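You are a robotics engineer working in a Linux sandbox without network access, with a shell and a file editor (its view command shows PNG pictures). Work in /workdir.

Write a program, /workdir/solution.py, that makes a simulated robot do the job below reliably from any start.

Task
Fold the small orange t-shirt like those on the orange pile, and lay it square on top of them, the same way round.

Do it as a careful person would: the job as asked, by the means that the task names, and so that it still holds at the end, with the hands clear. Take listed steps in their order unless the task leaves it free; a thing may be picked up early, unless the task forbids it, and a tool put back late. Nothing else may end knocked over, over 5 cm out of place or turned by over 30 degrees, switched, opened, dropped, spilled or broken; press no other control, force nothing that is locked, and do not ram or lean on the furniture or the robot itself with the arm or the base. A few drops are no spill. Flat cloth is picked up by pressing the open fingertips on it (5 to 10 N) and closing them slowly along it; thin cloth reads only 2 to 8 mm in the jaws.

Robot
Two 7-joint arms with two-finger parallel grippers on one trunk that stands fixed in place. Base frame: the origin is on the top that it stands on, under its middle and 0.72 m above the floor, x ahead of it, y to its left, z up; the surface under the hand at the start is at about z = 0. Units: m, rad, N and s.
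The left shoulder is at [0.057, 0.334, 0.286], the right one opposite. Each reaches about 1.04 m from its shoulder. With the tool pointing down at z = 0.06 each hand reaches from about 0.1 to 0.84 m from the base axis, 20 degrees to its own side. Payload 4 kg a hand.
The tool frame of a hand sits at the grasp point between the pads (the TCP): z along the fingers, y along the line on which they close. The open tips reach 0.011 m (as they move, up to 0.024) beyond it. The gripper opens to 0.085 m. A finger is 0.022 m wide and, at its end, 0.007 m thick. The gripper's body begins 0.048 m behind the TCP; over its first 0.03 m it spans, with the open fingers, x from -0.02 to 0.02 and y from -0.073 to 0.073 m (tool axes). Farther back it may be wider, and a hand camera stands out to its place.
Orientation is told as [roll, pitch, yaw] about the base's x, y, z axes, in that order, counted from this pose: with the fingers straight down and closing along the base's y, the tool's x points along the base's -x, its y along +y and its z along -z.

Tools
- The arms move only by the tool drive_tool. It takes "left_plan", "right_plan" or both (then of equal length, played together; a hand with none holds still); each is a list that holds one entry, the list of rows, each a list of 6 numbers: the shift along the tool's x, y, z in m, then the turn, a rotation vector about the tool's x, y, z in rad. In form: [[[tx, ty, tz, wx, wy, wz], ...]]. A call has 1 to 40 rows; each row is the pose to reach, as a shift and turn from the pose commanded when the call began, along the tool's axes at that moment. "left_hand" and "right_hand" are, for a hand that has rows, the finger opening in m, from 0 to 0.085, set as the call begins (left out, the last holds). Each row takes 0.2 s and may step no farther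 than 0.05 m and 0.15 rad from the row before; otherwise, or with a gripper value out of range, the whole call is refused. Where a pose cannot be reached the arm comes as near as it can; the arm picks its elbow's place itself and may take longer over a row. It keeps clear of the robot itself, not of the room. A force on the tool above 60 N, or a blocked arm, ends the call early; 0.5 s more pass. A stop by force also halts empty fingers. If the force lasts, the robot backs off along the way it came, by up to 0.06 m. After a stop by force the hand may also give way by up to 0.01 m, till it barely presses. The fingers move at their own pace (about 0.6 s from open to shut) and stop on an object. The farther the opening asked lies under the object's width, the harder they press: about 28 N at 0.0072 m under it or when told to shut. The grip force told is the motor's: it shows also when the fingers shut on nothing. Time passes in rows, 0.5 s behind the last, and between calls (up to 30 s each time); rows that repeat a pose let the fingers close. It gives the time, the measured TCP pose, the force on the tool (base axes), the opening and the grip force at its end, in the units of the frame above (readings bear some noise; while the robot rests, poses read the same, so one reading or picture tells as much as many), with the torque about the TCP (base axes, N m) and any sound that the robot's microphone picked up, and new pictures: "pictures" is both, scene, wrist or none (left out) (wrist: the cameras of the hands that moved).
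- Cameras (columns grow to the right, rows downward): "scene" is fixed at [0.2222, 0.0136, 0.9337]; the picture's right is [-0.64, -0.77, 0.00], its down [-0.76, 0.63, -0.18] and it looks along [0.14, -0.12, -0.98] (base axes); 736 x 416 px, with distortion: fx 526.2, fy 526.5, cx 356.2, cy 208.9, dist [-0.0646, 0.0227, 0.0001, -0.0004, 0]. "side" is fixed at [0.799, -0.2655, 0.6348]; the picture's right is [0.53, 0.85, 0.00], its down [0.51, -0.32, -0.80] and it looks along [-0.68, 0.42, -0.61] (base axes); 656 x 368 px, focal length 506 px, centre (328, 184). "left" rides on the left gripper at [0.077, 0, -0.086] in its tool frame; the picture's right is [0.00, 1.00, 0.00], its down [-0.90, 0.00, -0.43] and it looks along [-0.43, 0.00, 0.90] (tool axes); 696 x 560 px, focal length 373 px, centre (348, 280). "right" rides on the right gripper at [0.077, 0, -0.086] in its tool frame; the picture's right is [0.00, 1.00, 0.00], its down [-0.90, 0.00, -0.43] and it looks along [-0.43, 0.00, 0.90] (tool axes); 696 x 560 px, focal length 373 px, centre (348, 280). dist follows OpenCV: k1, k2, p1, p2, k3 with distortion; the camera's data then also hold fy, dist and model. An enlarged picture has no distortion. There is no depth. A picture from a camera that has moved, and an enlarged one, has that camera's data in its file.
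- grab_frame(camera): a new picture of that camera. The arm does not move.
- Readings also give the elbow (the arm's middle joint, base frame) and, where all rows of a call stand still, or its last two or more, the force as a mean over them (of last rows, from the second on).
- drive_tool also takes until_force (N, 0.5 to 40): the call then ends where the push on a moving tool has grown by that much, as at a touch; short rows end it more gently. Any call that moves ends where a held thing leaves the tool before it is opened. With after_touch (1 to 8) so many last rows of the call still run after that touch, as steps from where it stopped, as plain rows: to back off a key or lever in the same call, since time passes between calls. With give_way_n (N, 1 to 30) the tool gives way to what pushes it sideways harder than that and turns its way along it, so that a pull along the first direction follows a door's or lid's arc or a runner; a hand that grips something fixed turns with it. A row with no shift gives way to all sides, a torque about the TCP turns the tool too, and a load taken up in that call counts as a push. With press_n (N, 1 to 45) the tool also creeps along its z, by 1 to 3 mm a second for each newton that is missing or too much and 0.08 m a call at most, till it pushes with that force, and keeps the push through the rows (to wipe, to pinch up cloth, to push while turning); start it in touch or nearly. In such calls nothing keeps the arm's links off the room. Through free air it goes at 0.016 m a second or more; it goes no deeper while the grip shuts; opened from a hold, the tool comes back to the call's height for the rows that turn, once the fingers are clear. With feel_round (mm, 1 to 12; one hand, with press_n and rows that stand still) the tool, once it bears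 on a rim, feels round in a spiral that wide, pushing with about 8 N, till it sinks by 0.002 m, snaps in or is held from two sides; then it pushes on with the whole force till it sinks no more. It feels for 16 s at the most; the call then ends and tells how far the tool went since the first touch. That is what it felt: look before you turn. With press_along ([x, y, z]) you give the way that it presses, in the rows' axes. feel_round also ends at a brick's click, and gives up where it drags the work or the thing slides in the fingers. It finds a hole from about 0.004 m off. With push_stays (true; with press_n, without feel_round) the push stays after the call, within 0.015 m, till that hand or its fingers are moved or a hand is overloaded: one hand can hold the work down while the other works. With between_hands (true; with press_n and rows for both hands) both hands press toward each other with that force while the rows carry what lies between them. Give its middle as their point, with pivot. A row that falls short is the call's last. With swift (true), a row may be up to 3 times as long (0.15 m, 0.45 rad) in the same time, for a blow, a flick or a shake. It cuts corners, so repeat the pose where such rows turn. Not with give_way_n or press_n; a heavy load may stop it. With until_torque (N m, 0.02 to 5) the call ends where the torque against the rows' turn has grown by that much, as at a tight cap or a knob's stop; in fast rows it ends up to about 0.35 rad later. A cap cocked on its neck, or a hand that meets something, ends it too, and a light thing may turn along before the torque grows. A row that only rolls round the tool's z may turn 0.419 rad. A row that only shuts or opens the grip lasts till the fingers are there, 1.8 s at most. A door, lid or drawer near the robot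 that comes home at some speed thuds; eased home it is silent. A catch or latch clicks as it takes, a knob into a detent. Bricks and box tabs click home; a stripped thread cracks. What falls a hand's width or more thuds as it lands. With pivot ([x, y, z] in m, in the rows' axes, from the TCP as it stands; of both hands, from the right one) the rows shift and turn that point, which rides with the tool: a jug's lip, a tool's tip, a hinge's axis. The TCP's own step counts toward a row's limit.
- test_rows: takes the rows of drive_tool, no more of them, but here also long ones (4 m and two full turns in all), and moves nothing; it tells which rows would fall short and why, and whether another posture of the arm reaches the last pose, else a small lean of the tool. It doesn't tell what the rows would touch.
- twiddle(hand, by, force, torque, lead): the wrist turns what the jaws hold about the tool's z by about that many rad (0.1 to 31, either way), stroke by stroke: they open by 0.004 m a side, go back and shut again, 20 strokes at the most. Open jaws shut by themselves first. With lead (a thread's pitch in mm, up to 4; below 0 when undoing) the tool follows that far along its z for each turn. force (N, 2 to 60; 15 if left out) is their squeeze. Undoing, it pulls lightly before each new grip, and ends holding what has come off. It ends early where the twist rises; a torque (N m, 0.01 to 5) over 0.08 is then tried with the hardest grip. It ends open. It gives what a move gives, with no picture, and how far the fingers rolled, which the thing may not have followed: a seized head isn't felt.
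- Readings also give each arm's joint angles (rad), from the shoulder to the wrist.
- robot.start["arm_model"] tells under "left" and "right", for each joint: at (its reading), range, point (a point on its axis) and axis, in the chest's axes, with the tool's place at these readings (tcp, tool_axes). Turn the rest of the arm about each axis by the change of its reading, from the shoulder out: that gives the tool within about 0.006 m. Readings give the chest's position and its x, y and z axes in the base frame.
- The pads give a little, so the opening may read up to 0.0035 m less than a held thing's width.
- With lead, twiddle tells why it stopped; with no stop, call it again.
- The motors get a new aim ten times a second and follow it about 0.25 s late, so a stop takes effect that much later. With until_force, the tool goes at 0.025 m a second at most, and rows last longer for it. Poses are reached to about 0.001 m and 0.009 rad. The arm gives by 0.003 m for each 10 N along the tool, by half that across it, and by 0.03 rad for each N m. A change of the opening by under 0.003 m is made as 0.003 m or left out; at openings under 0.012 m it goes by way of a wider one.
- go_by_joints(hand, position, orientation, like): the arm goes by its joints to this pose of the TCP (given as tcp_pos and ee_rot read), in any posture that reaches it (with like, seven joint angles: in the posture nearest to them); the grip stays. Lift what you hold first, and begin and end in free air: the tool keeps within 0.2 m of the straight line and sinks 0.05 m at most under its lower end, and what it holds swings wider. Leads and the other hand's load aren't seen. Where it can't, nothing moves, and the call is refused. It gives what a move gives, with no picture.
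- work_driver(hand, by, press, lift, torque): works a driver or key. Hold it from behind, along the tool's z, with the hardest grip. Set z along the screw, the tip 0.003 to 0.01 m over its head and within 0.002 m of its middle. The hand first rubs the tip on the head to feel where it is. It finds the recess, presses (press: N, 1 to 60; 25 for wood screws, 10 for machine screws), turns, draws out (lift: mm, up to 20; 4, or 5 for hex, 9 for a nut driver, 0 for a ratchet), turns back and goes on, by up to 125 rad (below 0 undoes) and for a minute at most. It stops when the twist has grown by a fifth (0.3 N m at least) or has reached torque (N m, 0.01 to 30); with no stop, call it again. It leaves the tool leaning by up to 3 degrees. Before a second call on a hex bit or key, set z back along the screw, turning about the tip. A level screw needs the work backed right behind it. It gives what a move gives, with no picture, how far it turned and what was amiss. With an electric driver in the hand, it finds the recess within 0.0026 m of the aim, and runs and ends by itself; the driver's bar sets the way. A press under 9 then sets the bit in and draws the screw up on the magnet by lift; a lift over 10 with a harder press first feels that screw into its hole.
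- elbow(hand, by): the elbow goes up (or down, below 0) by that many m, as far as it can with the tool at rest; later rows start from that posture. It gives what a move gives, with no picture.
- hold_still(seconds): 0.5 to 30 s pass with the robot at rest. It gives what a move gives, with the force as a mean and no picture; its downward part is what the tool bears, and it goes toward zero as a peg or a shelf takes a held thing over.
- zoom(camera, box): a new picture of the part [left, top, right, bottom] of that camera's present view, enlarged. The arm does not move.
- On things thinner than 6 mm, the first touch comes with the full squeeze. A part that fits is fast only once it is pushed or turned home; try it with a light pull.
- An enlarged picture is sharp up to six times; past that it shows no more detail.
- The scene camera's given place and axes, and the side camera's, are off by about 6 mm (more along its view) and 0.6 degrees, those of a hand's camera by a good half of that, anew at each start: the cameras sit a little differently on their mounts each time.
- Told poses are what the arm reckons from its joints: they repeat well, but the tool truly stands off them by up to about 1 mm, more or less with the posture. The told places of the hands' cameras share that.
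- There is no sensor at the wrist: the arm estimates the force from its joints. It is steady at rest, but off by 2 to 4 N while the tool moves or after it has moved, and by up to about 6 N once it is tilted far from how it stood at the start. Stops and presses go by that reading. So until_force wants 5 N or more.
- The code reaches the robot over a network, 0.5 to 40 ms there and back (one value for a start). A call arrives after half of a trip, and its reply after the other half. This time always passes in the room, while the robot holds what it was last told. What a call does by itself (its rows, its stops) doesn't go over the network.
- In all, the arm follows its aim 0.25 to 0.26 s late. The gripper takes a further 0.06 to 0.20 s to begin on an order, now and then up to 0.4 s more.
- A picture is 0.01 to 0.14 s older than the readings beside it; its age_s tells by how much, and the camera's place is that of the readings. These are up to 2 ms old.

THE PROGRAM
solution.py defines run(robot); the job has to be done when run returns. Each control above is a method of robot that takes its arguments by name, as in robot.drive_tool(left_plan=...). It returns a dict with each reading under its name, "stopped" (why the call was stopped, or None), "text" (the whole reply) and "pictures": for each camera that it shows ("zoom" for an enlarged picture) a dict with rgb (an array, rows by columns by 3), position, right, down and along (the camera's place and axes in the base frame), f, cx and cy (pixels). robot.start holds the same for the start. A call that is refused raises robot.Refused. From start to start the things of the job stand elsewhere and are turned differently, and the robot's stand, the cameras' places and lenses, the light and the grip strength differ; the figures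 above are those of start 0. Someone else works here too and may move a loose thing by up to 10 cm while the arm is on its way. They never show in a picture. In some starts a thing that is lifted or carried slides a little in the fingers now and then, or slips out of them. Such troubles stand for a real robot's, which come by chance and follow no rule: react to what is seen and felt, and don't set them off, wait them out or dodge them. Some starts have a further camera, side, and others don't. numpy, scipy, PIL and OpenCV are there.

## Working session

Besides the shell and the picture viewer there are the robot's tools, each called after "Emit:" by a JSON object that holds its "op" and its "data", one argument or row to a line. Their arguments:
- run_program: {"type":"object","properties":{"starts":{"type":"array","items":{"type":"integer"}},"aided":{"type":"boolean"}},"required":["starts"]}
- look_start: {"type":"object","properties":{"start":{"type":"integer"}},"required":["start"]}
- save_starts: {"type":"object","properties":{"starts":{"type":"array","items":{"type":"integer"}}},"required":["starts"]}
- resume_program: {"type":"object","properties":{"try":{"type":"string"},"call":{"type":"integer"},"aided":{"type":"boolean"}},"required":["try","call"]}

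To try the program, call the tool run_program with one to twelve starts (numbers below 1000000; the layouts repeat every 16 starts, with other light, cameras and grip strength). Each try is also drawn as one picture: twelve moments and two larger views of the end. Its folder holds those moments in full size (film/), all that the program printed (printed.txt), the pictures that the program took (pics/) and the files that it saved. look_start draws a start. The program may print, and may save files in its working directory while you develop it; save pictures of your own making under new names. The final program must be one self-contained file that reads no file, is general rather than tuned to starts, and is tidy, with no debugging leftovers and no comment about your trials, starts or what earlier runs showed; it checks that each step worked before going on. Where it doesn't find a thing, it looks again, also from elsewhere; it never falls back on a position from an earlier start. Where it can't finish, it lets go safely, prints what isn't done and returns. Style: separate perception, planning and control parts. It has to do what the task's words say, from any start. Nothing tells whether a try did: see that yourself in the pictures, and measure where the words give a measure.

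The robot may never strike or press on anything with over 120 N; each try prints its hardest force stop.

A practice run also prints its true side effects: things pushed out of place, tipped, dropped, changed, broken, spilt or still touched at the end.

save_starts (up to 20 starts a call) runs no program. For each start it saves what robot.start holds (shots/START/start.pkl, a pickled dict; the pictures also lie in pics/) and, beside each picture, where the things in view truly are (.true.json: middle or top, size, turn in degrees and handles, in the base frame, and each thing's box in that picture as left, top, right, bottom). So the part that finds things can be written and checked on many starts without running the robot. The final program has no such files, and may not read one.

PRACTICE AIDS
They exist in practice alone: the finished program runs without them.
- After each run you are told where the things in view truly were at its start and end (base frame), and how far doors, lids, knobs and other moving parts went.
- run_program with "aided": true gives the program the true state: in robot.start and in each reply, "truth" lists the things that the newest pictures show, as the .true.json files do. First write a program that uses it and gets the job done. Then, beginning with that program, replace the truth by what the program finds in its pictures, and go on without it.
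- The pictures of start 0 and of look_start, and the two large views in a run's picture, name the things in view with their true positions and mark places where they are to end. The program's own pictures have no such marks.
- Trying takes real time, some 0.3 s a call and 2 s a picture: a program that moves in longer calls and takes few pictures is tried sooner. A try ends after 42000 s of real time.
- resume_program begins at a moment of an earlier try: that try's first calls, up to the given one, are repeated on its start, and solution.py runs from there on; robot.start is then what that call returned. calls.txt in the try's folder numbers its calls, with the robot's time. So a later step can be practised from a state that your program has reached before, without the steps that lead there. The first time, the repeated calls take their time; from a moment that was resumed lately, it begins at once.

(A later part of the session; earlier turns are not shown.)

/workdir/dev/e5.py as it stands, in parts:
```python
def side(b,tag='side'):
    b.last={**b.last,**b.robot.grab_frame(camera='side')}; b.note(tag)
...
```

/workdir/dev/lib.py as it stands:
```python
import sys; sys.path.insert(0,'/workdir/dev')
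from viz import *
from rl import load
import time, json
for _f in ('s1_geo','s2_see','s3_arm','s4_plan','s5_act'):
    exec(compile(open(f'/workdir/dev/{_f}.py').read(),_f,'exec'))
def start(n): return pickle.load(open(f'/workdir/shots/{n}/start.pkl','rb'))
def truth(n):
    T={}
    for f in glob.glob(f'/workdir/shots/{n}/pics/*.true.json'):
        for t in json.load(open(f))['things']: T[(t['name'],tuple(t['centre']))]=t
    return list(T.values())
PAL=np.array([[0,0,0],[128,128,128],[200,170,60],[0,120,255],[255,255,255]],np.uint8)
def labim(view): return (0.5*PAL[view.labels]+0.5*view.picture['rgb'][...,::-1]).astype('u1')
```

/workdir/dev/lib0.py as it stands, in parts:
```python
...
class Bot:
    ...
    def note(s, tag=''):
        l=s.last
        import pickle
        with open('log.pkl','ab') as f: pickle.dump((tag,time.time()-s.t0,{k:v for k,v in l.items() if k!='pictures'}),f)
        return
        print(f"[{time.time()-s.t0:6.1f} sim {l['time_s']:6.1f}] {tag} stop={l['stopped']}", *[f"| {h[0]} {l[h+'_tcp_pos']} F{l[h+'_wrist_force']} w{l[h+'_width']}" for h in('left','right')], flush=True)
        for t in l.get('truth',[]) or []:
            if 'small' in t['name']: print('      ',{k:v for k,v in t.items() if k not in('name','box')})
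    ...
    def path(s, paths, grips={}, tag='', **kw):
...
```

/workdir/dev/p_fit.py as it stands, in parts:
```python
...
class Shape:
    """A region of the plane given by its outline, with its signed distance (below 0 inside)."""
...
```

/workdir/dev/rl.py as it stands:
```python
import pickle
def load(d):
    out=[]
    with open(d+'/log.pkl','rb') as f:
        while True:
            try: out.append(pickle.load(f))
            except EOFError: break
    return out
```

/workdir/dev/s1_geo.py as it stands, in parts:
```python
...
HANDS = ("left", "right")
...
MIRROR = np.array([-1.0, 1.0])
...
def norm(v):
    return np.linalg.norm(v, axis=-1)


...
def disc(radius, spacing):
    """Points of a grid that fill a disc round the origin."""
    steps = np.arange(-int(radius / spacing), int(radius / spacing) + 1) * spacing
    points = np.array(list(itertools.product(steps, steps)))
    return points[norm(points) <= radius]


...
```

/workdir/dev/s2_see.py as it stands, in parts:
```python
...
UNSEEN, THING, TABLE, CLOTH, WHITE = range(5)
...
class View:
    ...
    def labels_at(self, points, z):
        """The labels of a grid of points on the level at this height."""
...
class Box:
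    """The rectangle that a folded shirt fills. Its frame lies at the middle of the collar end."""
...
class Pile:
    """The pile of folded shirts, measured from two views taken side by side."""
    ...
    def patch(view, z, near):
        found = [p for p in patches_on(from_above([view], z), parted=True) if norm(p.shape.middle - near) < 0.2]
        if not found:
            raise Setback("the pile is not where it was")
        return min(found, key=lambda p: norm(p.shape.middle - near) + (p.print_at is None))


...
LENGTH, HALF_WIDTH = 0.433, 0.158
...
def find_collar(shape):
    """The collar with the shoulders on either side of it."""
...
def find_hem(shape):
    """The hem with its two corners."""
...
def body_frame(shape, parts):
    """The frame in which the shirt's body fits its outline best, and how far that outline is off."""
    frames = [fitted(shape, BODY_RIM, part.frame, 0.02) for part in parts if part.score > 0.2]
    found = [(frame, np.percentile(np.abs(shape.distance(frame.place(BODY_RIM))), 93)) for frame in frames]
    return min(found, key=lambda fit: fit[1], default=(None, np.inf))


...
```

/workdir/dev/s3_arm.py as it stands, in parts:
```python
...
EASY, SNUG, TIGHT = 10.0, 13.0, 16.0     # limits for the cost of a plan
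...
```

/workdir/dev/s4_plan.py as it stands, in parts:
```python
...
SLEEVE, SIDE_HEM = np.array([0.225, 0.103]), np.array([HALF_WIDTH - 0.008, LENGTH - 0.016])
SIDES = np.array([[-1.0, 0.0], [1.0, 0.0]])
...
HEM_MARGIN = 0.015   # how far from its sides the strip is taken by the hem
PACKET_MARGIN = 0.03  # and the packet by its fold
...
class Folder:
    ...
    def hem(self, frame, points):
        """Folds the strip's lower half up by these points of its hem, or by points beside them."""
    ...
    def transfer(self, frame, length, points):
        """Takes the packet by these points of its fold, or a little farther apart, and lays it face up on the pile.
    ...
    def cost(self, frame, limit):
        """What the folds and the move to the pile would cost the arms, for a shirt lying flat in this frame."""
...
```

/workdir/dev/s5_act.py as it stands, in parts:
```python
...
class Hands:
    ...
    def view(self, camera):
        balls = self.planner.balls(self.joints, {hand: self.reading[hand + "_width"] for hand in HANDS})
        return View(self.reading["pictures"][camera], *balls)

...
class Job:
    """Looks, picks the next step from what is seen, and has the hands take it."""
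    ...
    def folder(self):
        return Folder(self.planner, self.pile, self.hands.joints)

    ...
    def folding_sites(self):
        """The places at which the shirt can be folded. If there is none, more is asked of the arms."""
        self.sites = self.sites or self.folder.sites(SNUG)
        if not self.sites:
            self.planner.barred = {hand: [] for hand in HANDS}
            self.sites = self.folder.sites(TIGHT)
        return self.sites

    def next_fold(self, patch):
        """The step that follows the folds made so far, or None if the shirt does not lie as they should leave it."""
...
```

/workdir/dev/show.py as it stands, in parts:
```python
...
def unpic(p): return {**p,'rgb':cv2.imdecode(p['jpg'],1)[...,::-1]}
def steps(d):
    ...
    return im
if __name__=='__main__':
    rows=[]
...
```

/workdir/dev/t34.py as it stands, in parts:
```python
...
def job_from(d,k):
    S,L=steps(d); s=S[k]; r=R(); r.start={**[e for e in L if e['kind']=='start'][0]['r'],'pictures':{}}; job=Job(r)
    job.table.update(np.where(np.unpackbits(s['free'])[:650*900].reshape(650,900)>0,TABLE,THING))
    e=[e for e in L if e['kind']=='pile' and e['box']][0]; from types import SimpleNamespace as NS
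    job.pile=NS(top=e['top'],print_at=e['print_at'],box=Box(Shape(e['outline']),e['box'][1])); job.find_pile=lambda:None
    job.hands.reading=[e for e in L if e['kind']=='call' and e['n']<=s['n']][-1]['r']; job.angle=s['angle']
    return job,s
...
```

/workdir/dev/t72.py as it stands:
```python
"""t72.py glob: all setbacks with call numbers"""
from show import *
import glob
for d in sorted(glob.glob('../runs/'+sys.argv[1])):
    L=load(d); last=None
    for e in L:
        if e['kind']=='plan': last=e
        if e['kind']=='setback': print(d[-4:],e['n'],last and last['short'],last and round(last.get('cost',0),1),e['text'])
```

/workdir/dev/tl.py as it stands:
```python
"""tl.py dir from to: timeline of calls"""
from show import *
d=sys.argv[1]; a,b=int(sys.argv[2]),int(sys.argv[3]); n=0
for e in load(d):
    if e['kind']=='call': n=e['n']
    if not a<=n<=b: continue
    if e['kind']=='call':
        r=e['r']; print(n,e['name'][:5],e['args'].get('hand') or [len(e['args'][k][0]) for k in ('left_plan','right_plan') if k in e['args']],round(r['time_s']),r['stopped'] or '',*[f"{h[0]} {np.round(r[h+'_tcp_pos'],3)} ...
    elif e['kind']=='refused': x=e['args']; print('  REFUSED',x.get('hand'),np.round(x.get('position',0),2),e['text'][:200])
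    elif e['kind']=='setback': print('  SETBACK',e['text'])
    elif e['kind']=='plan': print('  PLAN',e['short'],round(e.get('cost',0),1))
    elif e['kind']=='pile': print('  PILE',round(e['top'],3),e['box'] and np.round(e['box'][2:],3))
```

View /workdir/m.png

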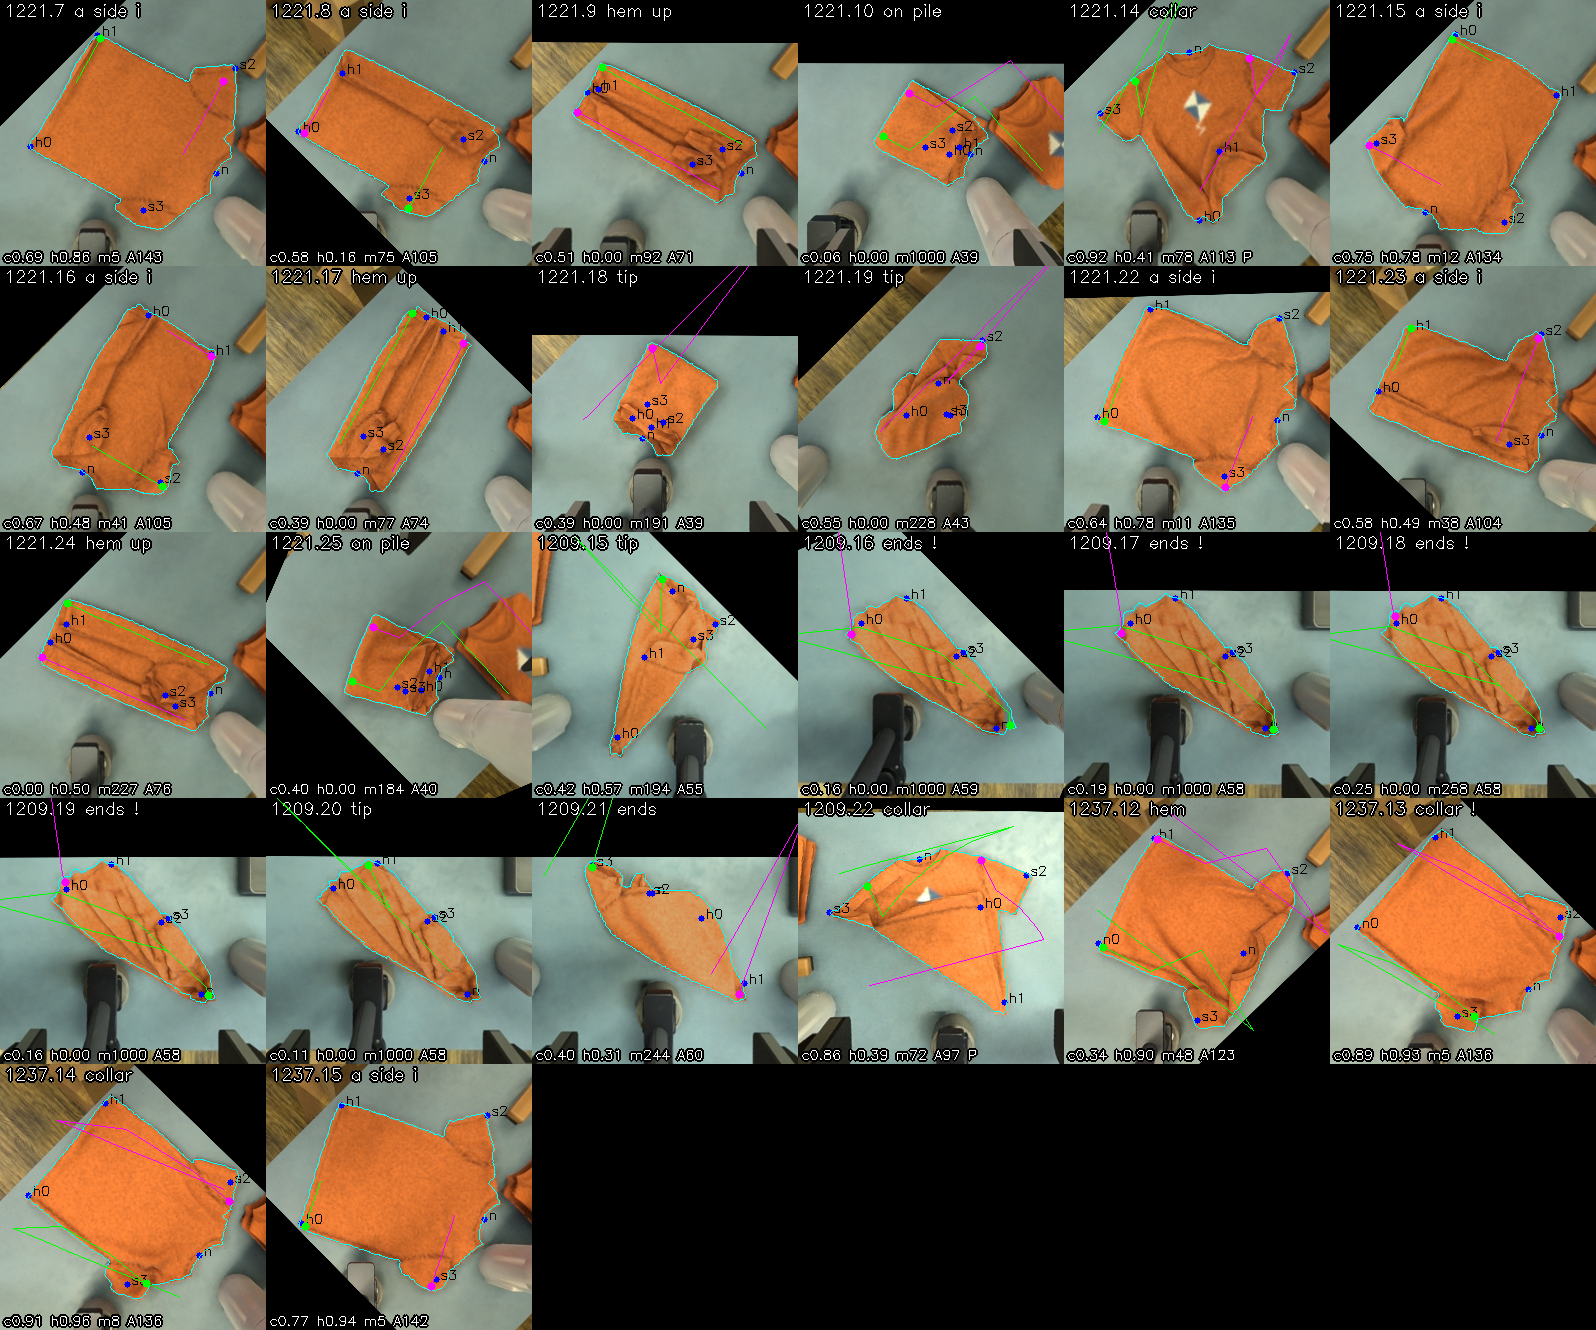

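```bash
cd /workdir/dev; export OMP_NUM_THREADS=1 OPENBLAS_NUM_THREADS=1; cat > /tmp/a.py <<'E'
from t34 import *
from types import SimpleNamespace as NS
job,s=job_from('../runs/021_start1221',18); job.folded=[1,-1]
b=Box(Shape(s['outline']),s['angle']); print(b.width,b.length,b.filled,b.sticks_out,b.frame.origin,np.degrees(b.frame.angle),job.pile.box.width,job.pile.box.length)
best=job.planner.best
def spy(c,j,l):
    p=best(c,j,l); print('  plan',p and round(p.cost,1))
    if not p: [why(job.planner,x.routes,j) for x in c]
    return p
job.planner.best=spy
print(job.next_fold(NS(shape=Shape(s['outline']),print_at=None)))
job,s=job_from('../runs/021_start1221',15)
sh=Shape(s['outline']); f,m=body_frame(sh,(find_collar(sh),find_hem(sh))); print(f.origin,np.degrees(f.angle),job.folder.cost(f,SNUG), sorted([(round(x.cost,1),round(np.degrees(x.frame.angle)),x.frame.origin.round(2).tolist()) for x in job.folding_sites()]))
F=job.folder
print([p and p.cost for p in [F.side(f,np.array([SLEEVE,SIDE_HEM])*k,F.creases) for k in (1,MIRROR)]+[F.hem(f,SIDES*(F.creases[1]-HEM_MARGIN)+[0,LENGTH+.015]),F.transfer(f,F.length,SIDES*(F.width/2-PACKET_MARGIN)+[0,F.length])]])
E
cp /tmp/a.py t88.py; python t88.py; python t72.py '021*' | tail -22
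```

```text
0.18000000000000016 0.2270000000000002 1.0 0.008882720358702717 [0.08563231 0.03112307] -120.34556821984849 0.19200000000000017 0.2370000000000002
  plan 5.6
Step(name='lay it on the pile', plan=<lib.Plan object at 0x7f391f27b9b0>, detail=None)
[0.08740715 0.02249961] -118.90254083785233 11.431856353006028 [(np.float64(7.8), 225, [0.14, 0.06]), (np.float64(9.5), 330, [0.16, -0.3]), (np.float64(9.8), 338, [0.16, -0.3]), (np.float64(10.5), 240, [0.1, 0.02]), (np.float64(12.4), 232, [0.12, 0.08]), (np.float64(15.3), 345, [0.18, -0.3]), (np.float64(17.4), 68, [0.5, -0.2]), (np.float64(17.7), 338, [0.12, -0.3]), (np.float64(18.2), 352, [0.2, -0.3]), (np.float64(18.5), 330, [0.12, -0.3]), (np.float64(21.4), 232, [0.1, 0.0]), (np.float64(21.6), 255, [0.12, -0.1]), (np.float64(21.7), 68, [0.52, -0.24]), (np.float64(26.2), 255, [0.06, -0.04]), (np.float64(26.6), 248, [0.08, 0.0]), (np.float64(27.6), 60, [0.52, -0.24])]
[np.float64(3.86505819031668), np.float64(0.46622223652633726), np.float64(4.116413124767949), np.float64(2.984162801395061)]
1205 162 collar 34.4 no hold on the shirt is within reach
1205 164 collar 34.4 no hold on the shirt is within reach
1205 166 collar 34.4 no hold on the shirt is within reach
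1205 168 collar 34.4 no hold on the shirt is within reach
1205 170 collar 34.4 no hold on the shirt is within reach
1205 172 collar 34.4 no hold on the shirt is within reach
1205 174 collar 34.4 no hold on the shirt is within reach
1205 176 collar 34.4 no hold on the shirt is within reach
1205 178 collar 34.4 no hold on the shirt is within reach
1209 229 ends 27.0 the left arm found no way
1209 250 ends 19.0 the left arm found no way
1209 276 ends 19.7 the left arm found no way
1209 290 ends 21.4 the pinch caught too little cloth
1237 112 tip 0.1 the cloth slipped from the fingers
1237 167 collar 25.4 the pinch caught too little cloth
1253 65 fold a side in 5.7 the right arm found no way
```

```bash
cd /workdir/dev; export OMP_NUM_THREADS=1 OPENBLAS_NUM_THREADS=1; cat > t88.py <<'E'
from t34 import *
from types import SimpleNamespace as NS
d='../runs/021_start1221'; L=load(d)
job,s=job_from(d,18); job.folded=[1,-1]; print(s['n'],s['cost'],s['cpu'])
e=[e for e in L if e['kind']=='pile' and e['n']==256][0]
job.pile=NS(top=e['top'],print_at=e['print_at'],box=Box(Shape(e['outline']),e['box'][1]))
job.hands.reading=[e for e in L if e['kind']=='call' and e['n']<=256][-1]['r']
best=job.planner.best
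def spy(c,j,l):
    p=best(c,j,l); print('  plan',p and round(p.cost,1))
    [why(job.planner,x.routes,j) for x in c]
    return p
job.planner.best=spy
print(job.next_fold(NS(shape=Shape(s['outline']),print_at=None)))
E
python t88.py; python tl.py ../runs/021_start1221 245 262;  python tl.py ../runs/021_start1209 215 252; python tl.py ../runs/021_start1253 55 70
```

```text
252 0.18104781858071578 8.01380842499998
  plan None
    left 6 ['0.0+0.2+0.0 q6:0.48@20/44', '167.6+135.4+0.0 q7:0.02@24/44']
    right 6 ['84.2+0.0+0.0 q7:0.02@1/44', '0.6+0.0+0.0 q4:0.09@7/44']
    pair 149.2 gap -0.065@10 lean [[0.2, 0.1, 0.2, 0.2, 0.5, 0.6], [0.1, 0.1, 0.0, 0.0, 0.0, 0.0]]
    left 6 ['0.0+0.3+0.0 q6:0.41@20/46', '172.6+184.0+0.0 q7:0.02@24/46']
    right 9 ['15.8+0.0+0.0 q7:0.02@11/46', '0.5+0.0+0.0 q4:0.11@8/46']
    pair 43.0 gap -0.014@14 lean [[0.1, 0.0, 0.2, 0.2, 0.6, 0.6], [0.1, 0.0, 0.0, 0.0, 0.0, 0.0]]
    right 9 ['1.0+20.2+0.0 q4:0.10@65/80', '0.6+0.0+0.0 q4:0.10@65/80']
    left 6 ['0.1+0.7+0.0 q7:0.23@58/80', '757.4+179.1+0.0 q6:0.02@30/80']
    pair 49.0 gap -0.014@32 lean [[0.2, 0.1, 0.1, 0.0, 0.2, 0.2, 0.5, 0.5], [0.4, 0.3, 0.1, 0.2, 0.8, 0.8, 0.8, 0.9]]
    right 9 ['1.5+25.4+0.0 q7:0.02@53/80', '0.6+0.0+0.0 q4:0.10@66/80']
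    left 6 ['0.0+0.8+0.0 q7:0.24@64/80', '549.4+30.4+0.0 q7:0.02@34/80']
    pair 54.0 gap -0.014@32 lean [[0.1, 0.1, 0.0, 0.0, 0.3, 0.2, 0.5, 0.5], [0.3, 0.3, 0.0, 0.1, 0.7, 0.7, 0.8, 0.8]]
Step(name='lay it on the pile', plan=None, detail=None)
245 drive [17, 17] 828  l [0.18  0.062 0.044] w4 r [ 0.113 -0.064  0.044] w5 scene right left
246 drive [11, 11] 832  l [0.257 0.082 0.218] w24 r [ 0.076 -0.136  0.216] w24 scene right left
247 go_by left 835  l [0.352 0.455 0.304] w24 r [ 0.076 -0.135  0.216] w24
248 go_by right 838  l [0.352 0.455 0.304] w24 r [ 0.193 -0.031  0.344] w24
249 drive [1] 839  l [0.352 0.455 0.304] w24 r [ 0.192 -0.032  0.344] w85 right
250 go_by right 843  l [0.352 0.455 0.304] w24 r [ 0.35  -0.456  0.304] w85
251 go_by left 846  l [ 0.181 -0.034  0.344] w24 r [ 0.35  -0.455  0.304] w85
252 drive [1] 847  l [ 0.181 -0.034  0.344] w85 r [ 0.35  -0.455  0.304] w85 left
253 go_by left 853  l [ 0.21  -0.353  0.322] w85 r [ 0.35  -0.455  0.304] w85
254 drive [1] 853  l [ 0.21  -0.353  0.322] w85 r [ 0.35  -0.455  0.304] w85 left
255 drive [3] 855  l [ 0.313 -0.36   0.327] w85 r [ 0.358 -0.46   0.304] w85
256 drive [1] 855  l [ 0.319 -0.363  0.329] w85 r [ 0.358 -0.46   0.305] w85 left
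  PILE 0.04 [0.18  0.223 0.003]
  PLAN tip 0.2
257 go_by left 867  l [0.353 0.455 0.304] w85 r [ 0.35  -0.455  0.304] w85
258 go_by right 876  l [0.353 0.455 0.303] w85 r [ 0.312 -0.005  0.174] w85
259 drive [1] 877  l [0.353 0.455 0.303] w85 r [ 0.312 -0.006  0.174] w33 right
260 drive [6] 880  l [0.353 0.455 0.303] w85 r [ 0.313 -0.005  0.028] w32
261 drive [2] 881  l [0.353 0.455 0.303] w85 r [ 0.313 -0.005  0.029] w6
262 drive [25] 886  l [0.353 0.455 0.304] w85 r [ 0.589 -0.3    0.582] w4 scene right
215 go_by right 750  l [ 0.062 -0.01   0.343] w85 r [0.19  0.127 0.174] w85
  REFUSED left [-0.03 -0.26  0.17] it found no way there; nothing moved
216 go_by left 757  l [0.35  0.456 0.303] w85 r [0.191 0.126 0.174] w85
  REFUSED left [-0.03 -0.26  0.17] it found no way there; nothing moved
217 go_by left 770  l [0.35  0.456 0.304] w85 r [0.191 0.126 0.174] w85
218 drive [22] 775  l [0.318 0.024 0.224] w85 r [0.191 0.126 0.174] w85
219 drive [11] 775  l [0.318 0.024 0.224] w85 r [0.191 0.126 0.174] w85
220 drive [11] 776  l [0.318 0.024 0.224] w85 r [0.191 0.126 0.174] w85
221 go_by right 786  l [0.318 0.024 0.224] w85 r [ 0.349 -0.455  0.304] w85
  REFUSED left [-0.03 -0.26  0.17] it found no way there; nothing moved
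222 go_by left 789  l [0.35  0.456 0.304] w85 r [ 0.349 -0.455  0.304] w85
  REFUSED left [-0.03 -0.26  0.17] it found no way there; nothing moved
223 go_by left 794  l [0.35  0.455 0.304] w85 r [ 0.349 -0.455  0.304] w85
224 drive [20] 800  l [-0.001 -0.204  0.183] w85 r [ 0.349 -0.456  0.304] w85
225 drive [2] 801  l [-0.001 -0.204  0.183] w85 r [ 0.349 -0.456  0.304] w85
226 drive [2] 802  l [-0.001 -0.204  0.183] w85 r [ 0.349 -0.455  0.304] w85
  REFUSED right [0.19 0.13 0.17] it found no way there; nothing moved
  REFUSED right [0.19 0.13 0.17] it found no way there; nothing moved
227 go_by right 807  l [-0.001 -0.204  0.183] w85 r [ 0.349 -0.455  0.303] w85
228 drive [40] 818  l [-0.001 -0.204  0.183] w85 r [0.29  0.038 0.193] w85
229 drive [7] 819  l [-0.001 -0.204  0.183] w85 r [0.291 0.038 0.193] w85
  SETBACK the left arm found no way
230 go_by left 823  l [ 0.122 -0.036  0.474] w85 r [0.291 0.038 0.193] w85
231 go_by right 826  l [ 0.122 -0.036  0.474] w85 r [ 0.349 -0.456  0.304] w85
232 drive [1] 827  l [ 0.122 -0.036  0.474] w85 r [ 0.35  -0.455  0.304] w85 left
233 go_by left 833  l [ 0.13  -0.053  0.361] w85 r [ 0.35  -0.455  0.304] w85
234 drive [1] 834  l [ 0.13  -0.053  0.361] w85 r [ 0.35  -0.455  0.304] w85 left
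235 go_by left 839  l [ 0.055 -0.024  0.343] w85 r [ 0.35  -0.455  0.304] w85
236 drive [1] 840  l [ 0.055 -0.024  0.344] w85 r [ 0.35  -0.455  0.304] w85 left
  PLAN ends 19.0
237 go_by right 865  l [ 0.055 -0.024  0.344] w85 r [0.193 0.124 0.174] w85
  REFUSED left [-0.04 -0.24  0.17] it found no way there; nothing moved
238 go_by left 875  l [0.35  0.455 0.303] w85 r [0.194 0.124 0.174] w85
  REFUSED left [-0.04 -0.24  0.17] it found no way there; nothing moved
239 go_by left 882  l [0.35  0.455 0.303] w85 r [0.194 0.124 0.174] w85
240 drive [21] 886  l [0.328 0.046 0.227] w85 r [0.194 0.124 0.174] w85
241 drive [11] 887  l [0.328 0.046 0.227] w85 r [0.194 0.124 0.174] w85
242 drive [11] 888  l [0.328 0.046 0.227] w85 r [0.194 0.124 0.174] w85
243 go_by right 897  l [0.328 0.046 0.227] w85 r [ 0.349 -0.456  0.304] w85
  REFUSED left [-0.04 -0.24  0.17] it found no way there; nothing moved
244 go_by left 900  l [0.35  0.455 0.304] w85 r [ 0.349 -0.456  0.304] w85
  REFUSED left [-0.04 -0.24  0.17] it found no way there; nothing moved
245 go_by left 906  l [0.35  0.455 0.304] w85 r [ 0.349 -0.456  0.304] w85
246 drive [19] 912  l [-0.034 -0.235  0.176] w85 r [ 0.349 -0.456  0.304] w85
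  REFUSED right [0.19 0.12 0.17] it found no way there; nothing moved
  REFUSED right [0.19 0.12 0.17] it found no way there; nothing moved
247 go_by right 917  l [-0.034 -0.235  0.175] w85 r [ 0.349 -0.456  0.304] w85
248 drive [40] 926  l [-0.034 -0.235  0.175] w85 r [0.245 0.048 0.192] w85
249 drive [6] 928  l [-0.034 -0.235  0.175] w85 r [0.228 0.074 0.185] w85
250 drive [4] 929  l [-0.034 -0.235  0.175] w85 r [0.228 0.074 0.185] w85
  SETBACK the left arm found no way
251 go_by left 932  l [ 0.126 -0.031  0.475] w85 r [0.228 0.074 0.185] w85
252 go_by right 936  l [ 0.125 -0.031  0.474] w85 r [ 0.349 -0.456  0.304] w85
55 go_by right 233  l [-0.002 -0.114  0.174] w24 r [ 0.353 -0.454  0.303] w85
56 drive [40] 242  l [-0.002 -0.114  0.174] w24 r [0.224 0.07  0.191] w85
57 drive [6] 246  l [-0.002 -0.113  0.174] w24 r [0.208 0.135 0.176] w85
58 drive [1] 246  l [-0.002 -0.113  0.174] w24 r [0.208 0.135 0.176] w85
59 go_by left 254  l [0.353 0.454 0.304] w24 r [0.208 0.135 0.176] w85
60 go_by right 256  l [0.353 0.454 0.304] w24 r [0.205 0.148 0.174] w85
  REFUSED left [-0.   -0.11  0.17] it found no way there; nothing moved
  REFUSED left [-0.   -0.11  0.17] it found no way there; nothing moved
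61 go_by left 270  l [0.353 0.454 0.304] w24 r [0.205 0.148 0.174] w85
62 drive [40] 277  l [0.306 0.091 0.292] w24 r [0.205 0.148 0.174] w85
63 drive [17] 278  l [0.306 0.091 0.292] w24 r [0.205 0.148 0.174] w85
64 drive [17] 279  l [0.306 0.091 0.292] w24 r [0.205 0.148 0.174] w85
65 drive [17] 279  l [0.306 0.091 0.292] w24 r [0.205 0.148 0.174] w85
  SETBACK the right arm found no way
66 go_by left 282  l [0.354 0.454 0.304] w24 r [0.205 0.148 0.174] w85
67 go_by right 290  l [0.354 0.454 0.304] w24 r [ 0.232 -0.108  0.474] w85
68 drive [1] 290  l [0.354 0.454 0.304] w24 r [ 0.232 -0.108  0.474] w85 right
69 go_by right 296  l [0.354 0.454 0.304] w24 r [ 0.192 -0.106  0.483] w85
70 drive [1] 297  l [0.354 0.454 0.304] w24 r [ 0.192 -0.106  0.483] w85 right
  PLAN fold a side in 6.3
```

```bash
cd /workdir/dev; export OMP_NUM_THREADS=1 OPENBLAS_NUM_THREADS=1; cat > t89.py <<'E'
"""t89.py globs: two-hand steps by crossing and cost, with outcome"""
from show import *
import glob
rows=[]
for g in sys.argv[1:]:
  for d in sorted(glob.glob('../runs/'+g)):
    if not os.path.exists(d+'/log.pkl'): continue
    S,L=steps(d)
    for k,s in enumerate(S):
        r=s.get('routes',{})
        if len(r)==2:
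            l,q=r['left'][0,:2],r['right'][0,:2]; cross=(q[1]-l[1]); 
            if cross>0.1 or s['cost']>15: rows.append((s['short'][:8],round(cross,2),round(s['cost']),d[8:11]+'.'+d[-4:],k,l.round(2).tolist(),q.round(2).tolist(),s.get('setback','')[:30]))
for r in sorted(rows): print(*r)
E
python t89.py '018*' '019*' '021*'
```

```text
Traceback (most recent call last):
  File "/workdir/dev/t89.py", line 7, in <module>
    if not os.path.exists(d+'/log.pkl'): continue
           ^^
NameError: name 'os' is not defined. Did you forget to import 'os'?
```

```bash
cd /workdir/dev; export OMP_NUM_THREADS=1 OPENBLAS_NUM_THREADS=1; sed -i 's/^import glob/import glob,os/' t89.py; python t89.py '018*' '019*' '021*'
```

```text
collar -0.28 19 021.1205 3 [0.24, 0.14] [0.23, -0.14] 
collar -0.28 19 021.1237 11 [0.35, 0.02] [0.37, -0.26] 
collar -0.28 27 019.1109 12 [0.27, 0.13] [0.24, -0.15] 
collar -0.28 28 021.1205 10 [0.24, 0.08] [0.27, -0.2] 
collar -0.28 28 021.1221 21 [0.27, 0.13] [0.29, -0.15] 
collar -0.27 21 021.1221 14 [0.34, 0.03] [0.39, -0.24] 
collar -0.27 26 019.1109 4 [0.44, -0.01] [0.52, -0.28] 
collar -0.26 25 019.1109 7 [0.51, -0.08] [0.42, -0.34] 
collar -0.26 27 021.1231 3 [0.4, 0.3] [0.31, 0.03] 
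collar -0.26 28 019.1119 9 [0.42, 0.31] [0.31, 0.05] 
collar -0.26 33 018.1013 17 [0.49, -0.09] [0.38, -0.35] 
collar -0.24 30 018.1025 5 [0.2, 0.07] [0.23, -0.17] 
collar -0.22 29 021.1205 6 [0.49, -0.03] [0.5, -0.25] 
collar -0.2 18 021.1237 14 [0.08, -0.12] [0.28, -0.32] 
collar -0.2 25 021.1237 13 [0.09, -0.12] [0.28, -0.32] the pinch caught too little cl
collar -0.17 17 018.1023 3 [0.3, 0.34] [0.07, 0.18] 
collar -0.16 23 019.1110 8 [0.31, 0.25] [0.48, 0.09] 
collar -0.16 34 021.1205 12 [0.05, -0.15] [0.21, -0.31] 
collar -0.14 63 019.1125 6 [0.03, -0.16] [0.17, -0.3] 
collar -0.12 17 021.1253 3 [0.38, -0.01] [0.12, -0.12] 
collar -0.12 41 018.1013 4 [0.12, -0.25] [0.34, -0.36] the hands did not get over the
collar -0.11 40 018.1013 3 [0.12, -0.25] [0.35, -0.36] the hands did not get over the
collar -0.1 22 021.1221 5 [0.4, -0.02] [0.13, -0.12] 
collar -0.1 27 018.1013 7 [0.29, -0.14] [0.55, -0.24] 
collar -0.1 34 018.1013 15 [0.27, -0.12] [0.53, -0.22] 
collar -0.06 32 021.1205 7 [0.31, 0.04] [0.14, -0.01] 
collar -0.02 21 019.1125 5 [0.27, -0.19] [0.55, -0.21] the left arm was stopped on it
collar 0.0 22 019.1125 10 [0.27, -0.21] [0.55, -0.21] 
collar 0.07 34 021.1215 16 [0.3, 0.03] [0.03, 0.1] 
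collar 0.08 27 021.1205 5 [0.27, -0.3] [0.47, -0.21] 
collar 0.12 50 019.1109 6 [0.2, -0.33] [0.06, -0.2] 
collar 0.15 9 019.1116 13 [0.2, -0.07] [0.43, 0.08] 
collar 0.18 27 021.1237 4 [0.29, -0.3] [0.07, -0.12] 
collar 0.25 22 021.1203 5 [0.54, -0.13] [0.42, 0.13] 
ends -0.4 18 018.1023 2 [0.28, 0.17] [0.05, -0.24] 
ends -0.35 16 019.1116 10 [0.37, 0.0] [0.18, -0.34] 
ends -0.31 16 021.1215 2 [0.33, 0.08] [0.05, -0.23] 
ends 0.11 5 019.1105 2 [0.36, 0.09] [-0.02, 0.19] 
ends 0.13 6 021.1209 13 [0.39, 0.04] [-0.02, 0.17] 
ends 0.14 5 019.1105 10 [0.02, -0.19] [0.46, -0.05] 
ends 0.14 5 019.1116 12 [-0.0, -0.14] [0.43, -0.0] 
ends 0.15 5 018.1008 5 [0.37, 0.07] [-0.0, 0.22] 
ends 0.15 6 018.1022 5 [0.32, 0.03] [-0.04, 0.19] 
ends 0.16 6 019.1112 2 [0.35, -0.02] [-0.01, 0.14] the pinch caught too little cl
ends 0.16 6 021.1210 2 [0.44, 0.01] [0.01, 0.17] 
ends 0.16 10 019.1106 5 [-0.06, -0.19] [0.33, -0.02] 
ends 0.16 11 019.1106 2 [-0.03, -0.21] [0.32, -0.04] 
ends 0.17 7 018.1018 2 [0.49, 0.02] [0.03, 0.19] 
ends 0.17 7 018.1025 2 [0.43, 0.01] [0.0, 0.18] 
ends 0.18 6 021.1207 10 [0.42, -0.02] [0.02, 0.16] 
ends 0.18 7 018.1026 2 [0.46, 0.03] [0.0, 0.21] 
ends 0.18 7 019.1116 2 [0.42, 0.03] [0.02, 0.21] the left arm found no way
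ends 0.18 9 019.1116 3 [0.42, 0.03] [0.03, 0.21] the left arm found no way
ends 0.19 6 021.1207 8 [0.39, -0.03] [0.02, 0.16] 
ends 0.2 6 018.1005 2 [0.34, -0.02] [-0.02, 0.18] 
ends 0.2 6 018.1011 2 [0.34, -0.01] [-0.0, 0.19] 
ends 0.2 6 021.1207 2 [0.35, -0.04] [-0.0, 0.16] 
ends 0.2 7 018.1022 2 [0.33, 0.0] [-0.02, 0.2] 
ends 0.22 7 019.1118 2 [0.32, -0.02] [-0.03, 0.21] 
ends 0.23 8 018.1003 12 [0.34, -0.05] [-0.01, 0.18] 
ends 0.23 9 021.1104 7 [0.38, -0.04] [0.02, 0.2] 
ends 0.23 17 019.1110 4 [0.37, -0.0] [-0.01, 0.23] the left arm found no way
ends 0.23 19 019.1110 5 [0.37, -0.01] [-0.01, 0.23] the left arm found no way
ends 0.25 8 019.1116 4 [0.35, -0.04] [0.02, 0.21] 
ends 0.26 9 019.1108 2 [0.03, -0.21] [0.41, 0.05] the right arm found no way
ends 0.26 11 019.1108 3 [0.03, -0.21] [0.4, 0.05] the right arm found no way
ends 0.28 11 019.1112 5 [-0.02, -0.21] [0.36, 0.07] 
ends 0.28 15 019.1110 2 [0.35, -0.05] [-0.01, 0.23] the left arm found no way
ends 0.28 16 019.1110 3 [0.35, -0.05] [-0.01, 0.23] the left arm found no way
ends 0.29 11 018.1015 2 [0.29, -0.08] [0.02, 0.21] 
ends 0.34 21 021.1209 19 [-0.04, -0.24] [0.23, 0.11] the pinch caught too little cl
ends 0.35 14 019.1106 7 [-0.02, -0.21] [0.3, 0.13] 
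ends 0.35 20 021.1209 18 [-0.04, -0.24] [0.23, 0.11] the left arm found no way
ends 0.36 19 021.1209 17 [-0.04, -0.24] [0.19, 0.12] the left arm found no way
ends 0.38 27 021.1209 16 [-0.03, -0.25] [0.19, 0.13] the left arm found no way
fold a s 0.2 0 021.1221 15 [0.52, -0.05] [0.26, 0.15] 
fold a s 0.22 5 019.1125 12 [0.05, -0.09] [0.26, 0.13] 
fold a s 0.25 1 021.1221 8 [0.06, -0.11] [0.24, 0.14] 
fold a s 0.25 2 018.1013 9 [0.03, -0.12] [0.25, 0.13] 
fold a s 0.26 6 021.1253 4 [-0.0, -0.11] [0.2, 0.15] the right arm found no way
fold a s 0.3 2 021.1209 24 [0.2, -0.16] [0.07, 0.14] 
hem -0.27 35 019.1109 15 [0.15, 0.09] [0.05, -0.18] 
hem -0.27 39 019.1109 14 [0.15, 0.08] [0.04, -0.19] 
hem -0.27 45 018.1013 16 [0.17, 0.04] [0.06, -0.23] 
hem -0.25 29 021.1221 6 [0.54, -0.05] [0.39, -0.3] 
hem -0.24 15 018.1005 4 [0.25, 0.23] [0.12, -0.01] 
hem -0.24 32 019.1109 13 [0.26, 0.05] [0.1, -0.19] 
hem -0.23 27 018.1005 3 [0.2, 0.04] [0.31, -0.18] 
hem -0.21 29 021.1237 3 [0.13, -0.02] [0.3, -0.23] 
hem -0.2 31 021.1215 17 [0.22, 0.37] [0.02, 0.17] 
hem -0.15 26 019.1109 5 [0.25, 0.12] [0.48, -0.03] 
hem -0.14 25 019.1119 10 [0.25, 0.32] [0.0, 0.19] 
hem -0.13 32 021.1237 12 [0.19, 0.13] [0.45, 0.0] 
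hem -0.11 23 021.1205 11 [0.18, 0.13] [0.45, 0.03] 
hem -0.11 25 019.1125 11 [0.18, 0.12] [0.45, 0.01] 
hem -0.11 34 018.1013 8 [0.17, 0.12] [0.43, 0.01] 
hem -0.05 25 021.1205 4 [0.17, 0.05] [0.45, 0.0] 
hem 0.17 31 021.1215 3 [0.2, 0.01] [0.0, 0.17] 
```

```bash
cd /workdir/dev; export OMP_NUM_THREADS=1 OPENBLAS_NUM_THREADS=1; cat ed.py; cat lib.py | head -30; cat > t90.py <<'E'
"""t90.py globs: redo every logged pile measurement; distance of the print from what is unseen"""
from show import *
import glob,os
class R: pass
def views_of(L,k,job):
    out=[]
    for c in [c for c in L if c['kind']=='call' and c['n']<=k and any(h in c['pics'] for h in HANDS)][-2:]:
        h=[h for h in HANDS if h in c['pics']][0]; job.hands.reading={**c['r'],'pictures':{h:unpic(c['pics'][h])}}; out.append(job.hands.view(h))
    return out
if __name__=='__main__':
 for g in sys.argv[1:]:
  for d in sorted(glob.glob('../runs/'+g)):
    L=load(d); r=R(); r.start={**[e for e in L if e['kind']=='start'][0]['r'],'pictures':{}}; job=Job(r); out=[]
    for e in L:
        if e['kind']=='pile':
            V=views_of(L,e['n'],job); near=Shape(e['outline']).middle
            try:
                ds=[]
                for v in V:
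                    p=Pile.patch(v,0.0,near).print_at; pts=p+disc(.12,.005); un=v.labels_at(pts[None],0.0)[0]==UNSEEN; ds.append(round(1000*norm(pts[un]-p).min()) if un.any() else 120)
                try: P=Pile(V,near); res='%d%s'%(1000*P.top,'' if P.box else '?')
                except Setback as x: res='X'
                out.append(f"{1000*e['top']:.0f}{'' if e['box'] else '?'}>{res} {ds}")
            except Exception as x: out.append(f"{e['top']:.3f} exc {x}")
    print(d[-4:],' | '.join(out),flush=True)
E
python t90.py '021*' '019*110[459]' '019*1125'
```

```text
def sub(f,*pairs):
    s=open(f).read()
    for a,b in zip(pairs[::2],pairs[1::2]):
        assert s.count(a)==1,(f,a,s.count(a)); s=s.replace(a,b)
    open(f,'w').write(s)
def swap(f,a,b,new):
    s=open(f).read(); i=s.index(a); j=s.index(b,i+1) if b else len(s); open(f,'w').write(s[:i]+new+s[j:])
import sys; sys.path.insert(0,'/workdir/dev')
from viz import *
from rl import load
import time, json
for _f in ('s1_geo','s2_see','s3_arm','s4_plan','s5_act'):
    exec(compile(open(f'/workdir/dev/{_f}.py').read(),_f,'exec'))
def start(n): return pickle.load(open(f'/workdir/shots/{n}/start.pkl','rb'))
def truth(n):
    T={}
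    for f in glob.glob(f'/workdir/shots/{n}/pics/*.true.json'):
        for t in json.load(open(f))['things']: T[(t['name'],tuple(t['centre']))]=t
    return list(T.values())
PAL=np.array([[0,0,0],[128,128,128],[200,170,60],[0,120,255],[255,255,255]],np.uint8)
def labim(view): return (0.5*PAL[view.labels]+0.5*view.picture['rgb'][...,::-1]).astype('u1')
1104 44>42 [120, 120] | 27>26 [120, 120] | 61>60 [120, 120]
1203 35>35 [120, 120] | 31>31 [120, 120] | 68>68 [120, 120]
1205 42>41 [120, 120]
1207 35>36 [120, 120] | 36>36 [120, 120] | 75?>71 [120, 120]
1209 41>40 [120, 120] | 38>37 [120, 120] | 61>67 [120, 120] | 41>41 [120, 120] | 74>73 [120, 120]
1210 36>34 [120, 120] | 37>37 [120, 120] | 69>69 [120, 120]
1211 34>34 [120, 120] | 35>35 [120, 120] | 73>73 [120, 120]
1215 34>33 [120, 120] | 33>34 [120, 120] | 69>68 [120, 120] | 33>32 [120, 120] | 59>59 [120, 120]
1221 10>10 [120, 27] | 36>36 [120, 103] | 35?>34? [120, 120] | 35?>35? [120, 120] | 35?>35? [120, 120] | 36>35 [120, 106] | 23>24 [110, 34] | 40>40 [120, 120] | 36?>35? [120, 120] | 36>35 [120, 120] | 160?>159? [120, 5]
1231 33>32 [120, 120] | 30>29 [120, 120] | 61>61 [120, 120]
1237 26>25 [120, 120] | 32>28 [120, 120] | 57>57 [120, 120]
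1253 33>33 [120, 120] | 35>35 [120, 120] | 104>103 [120, 120]
1104 43>43 [120, 120]
1105 35>35 [120, 120] | 34>34 [120, 120] | 71>71 [120, 120]
1109 39>39 [120, 120]
1125 22>21 [120, 120] | 35?>35 [120, 120] | 33>31 [120, 120]
```

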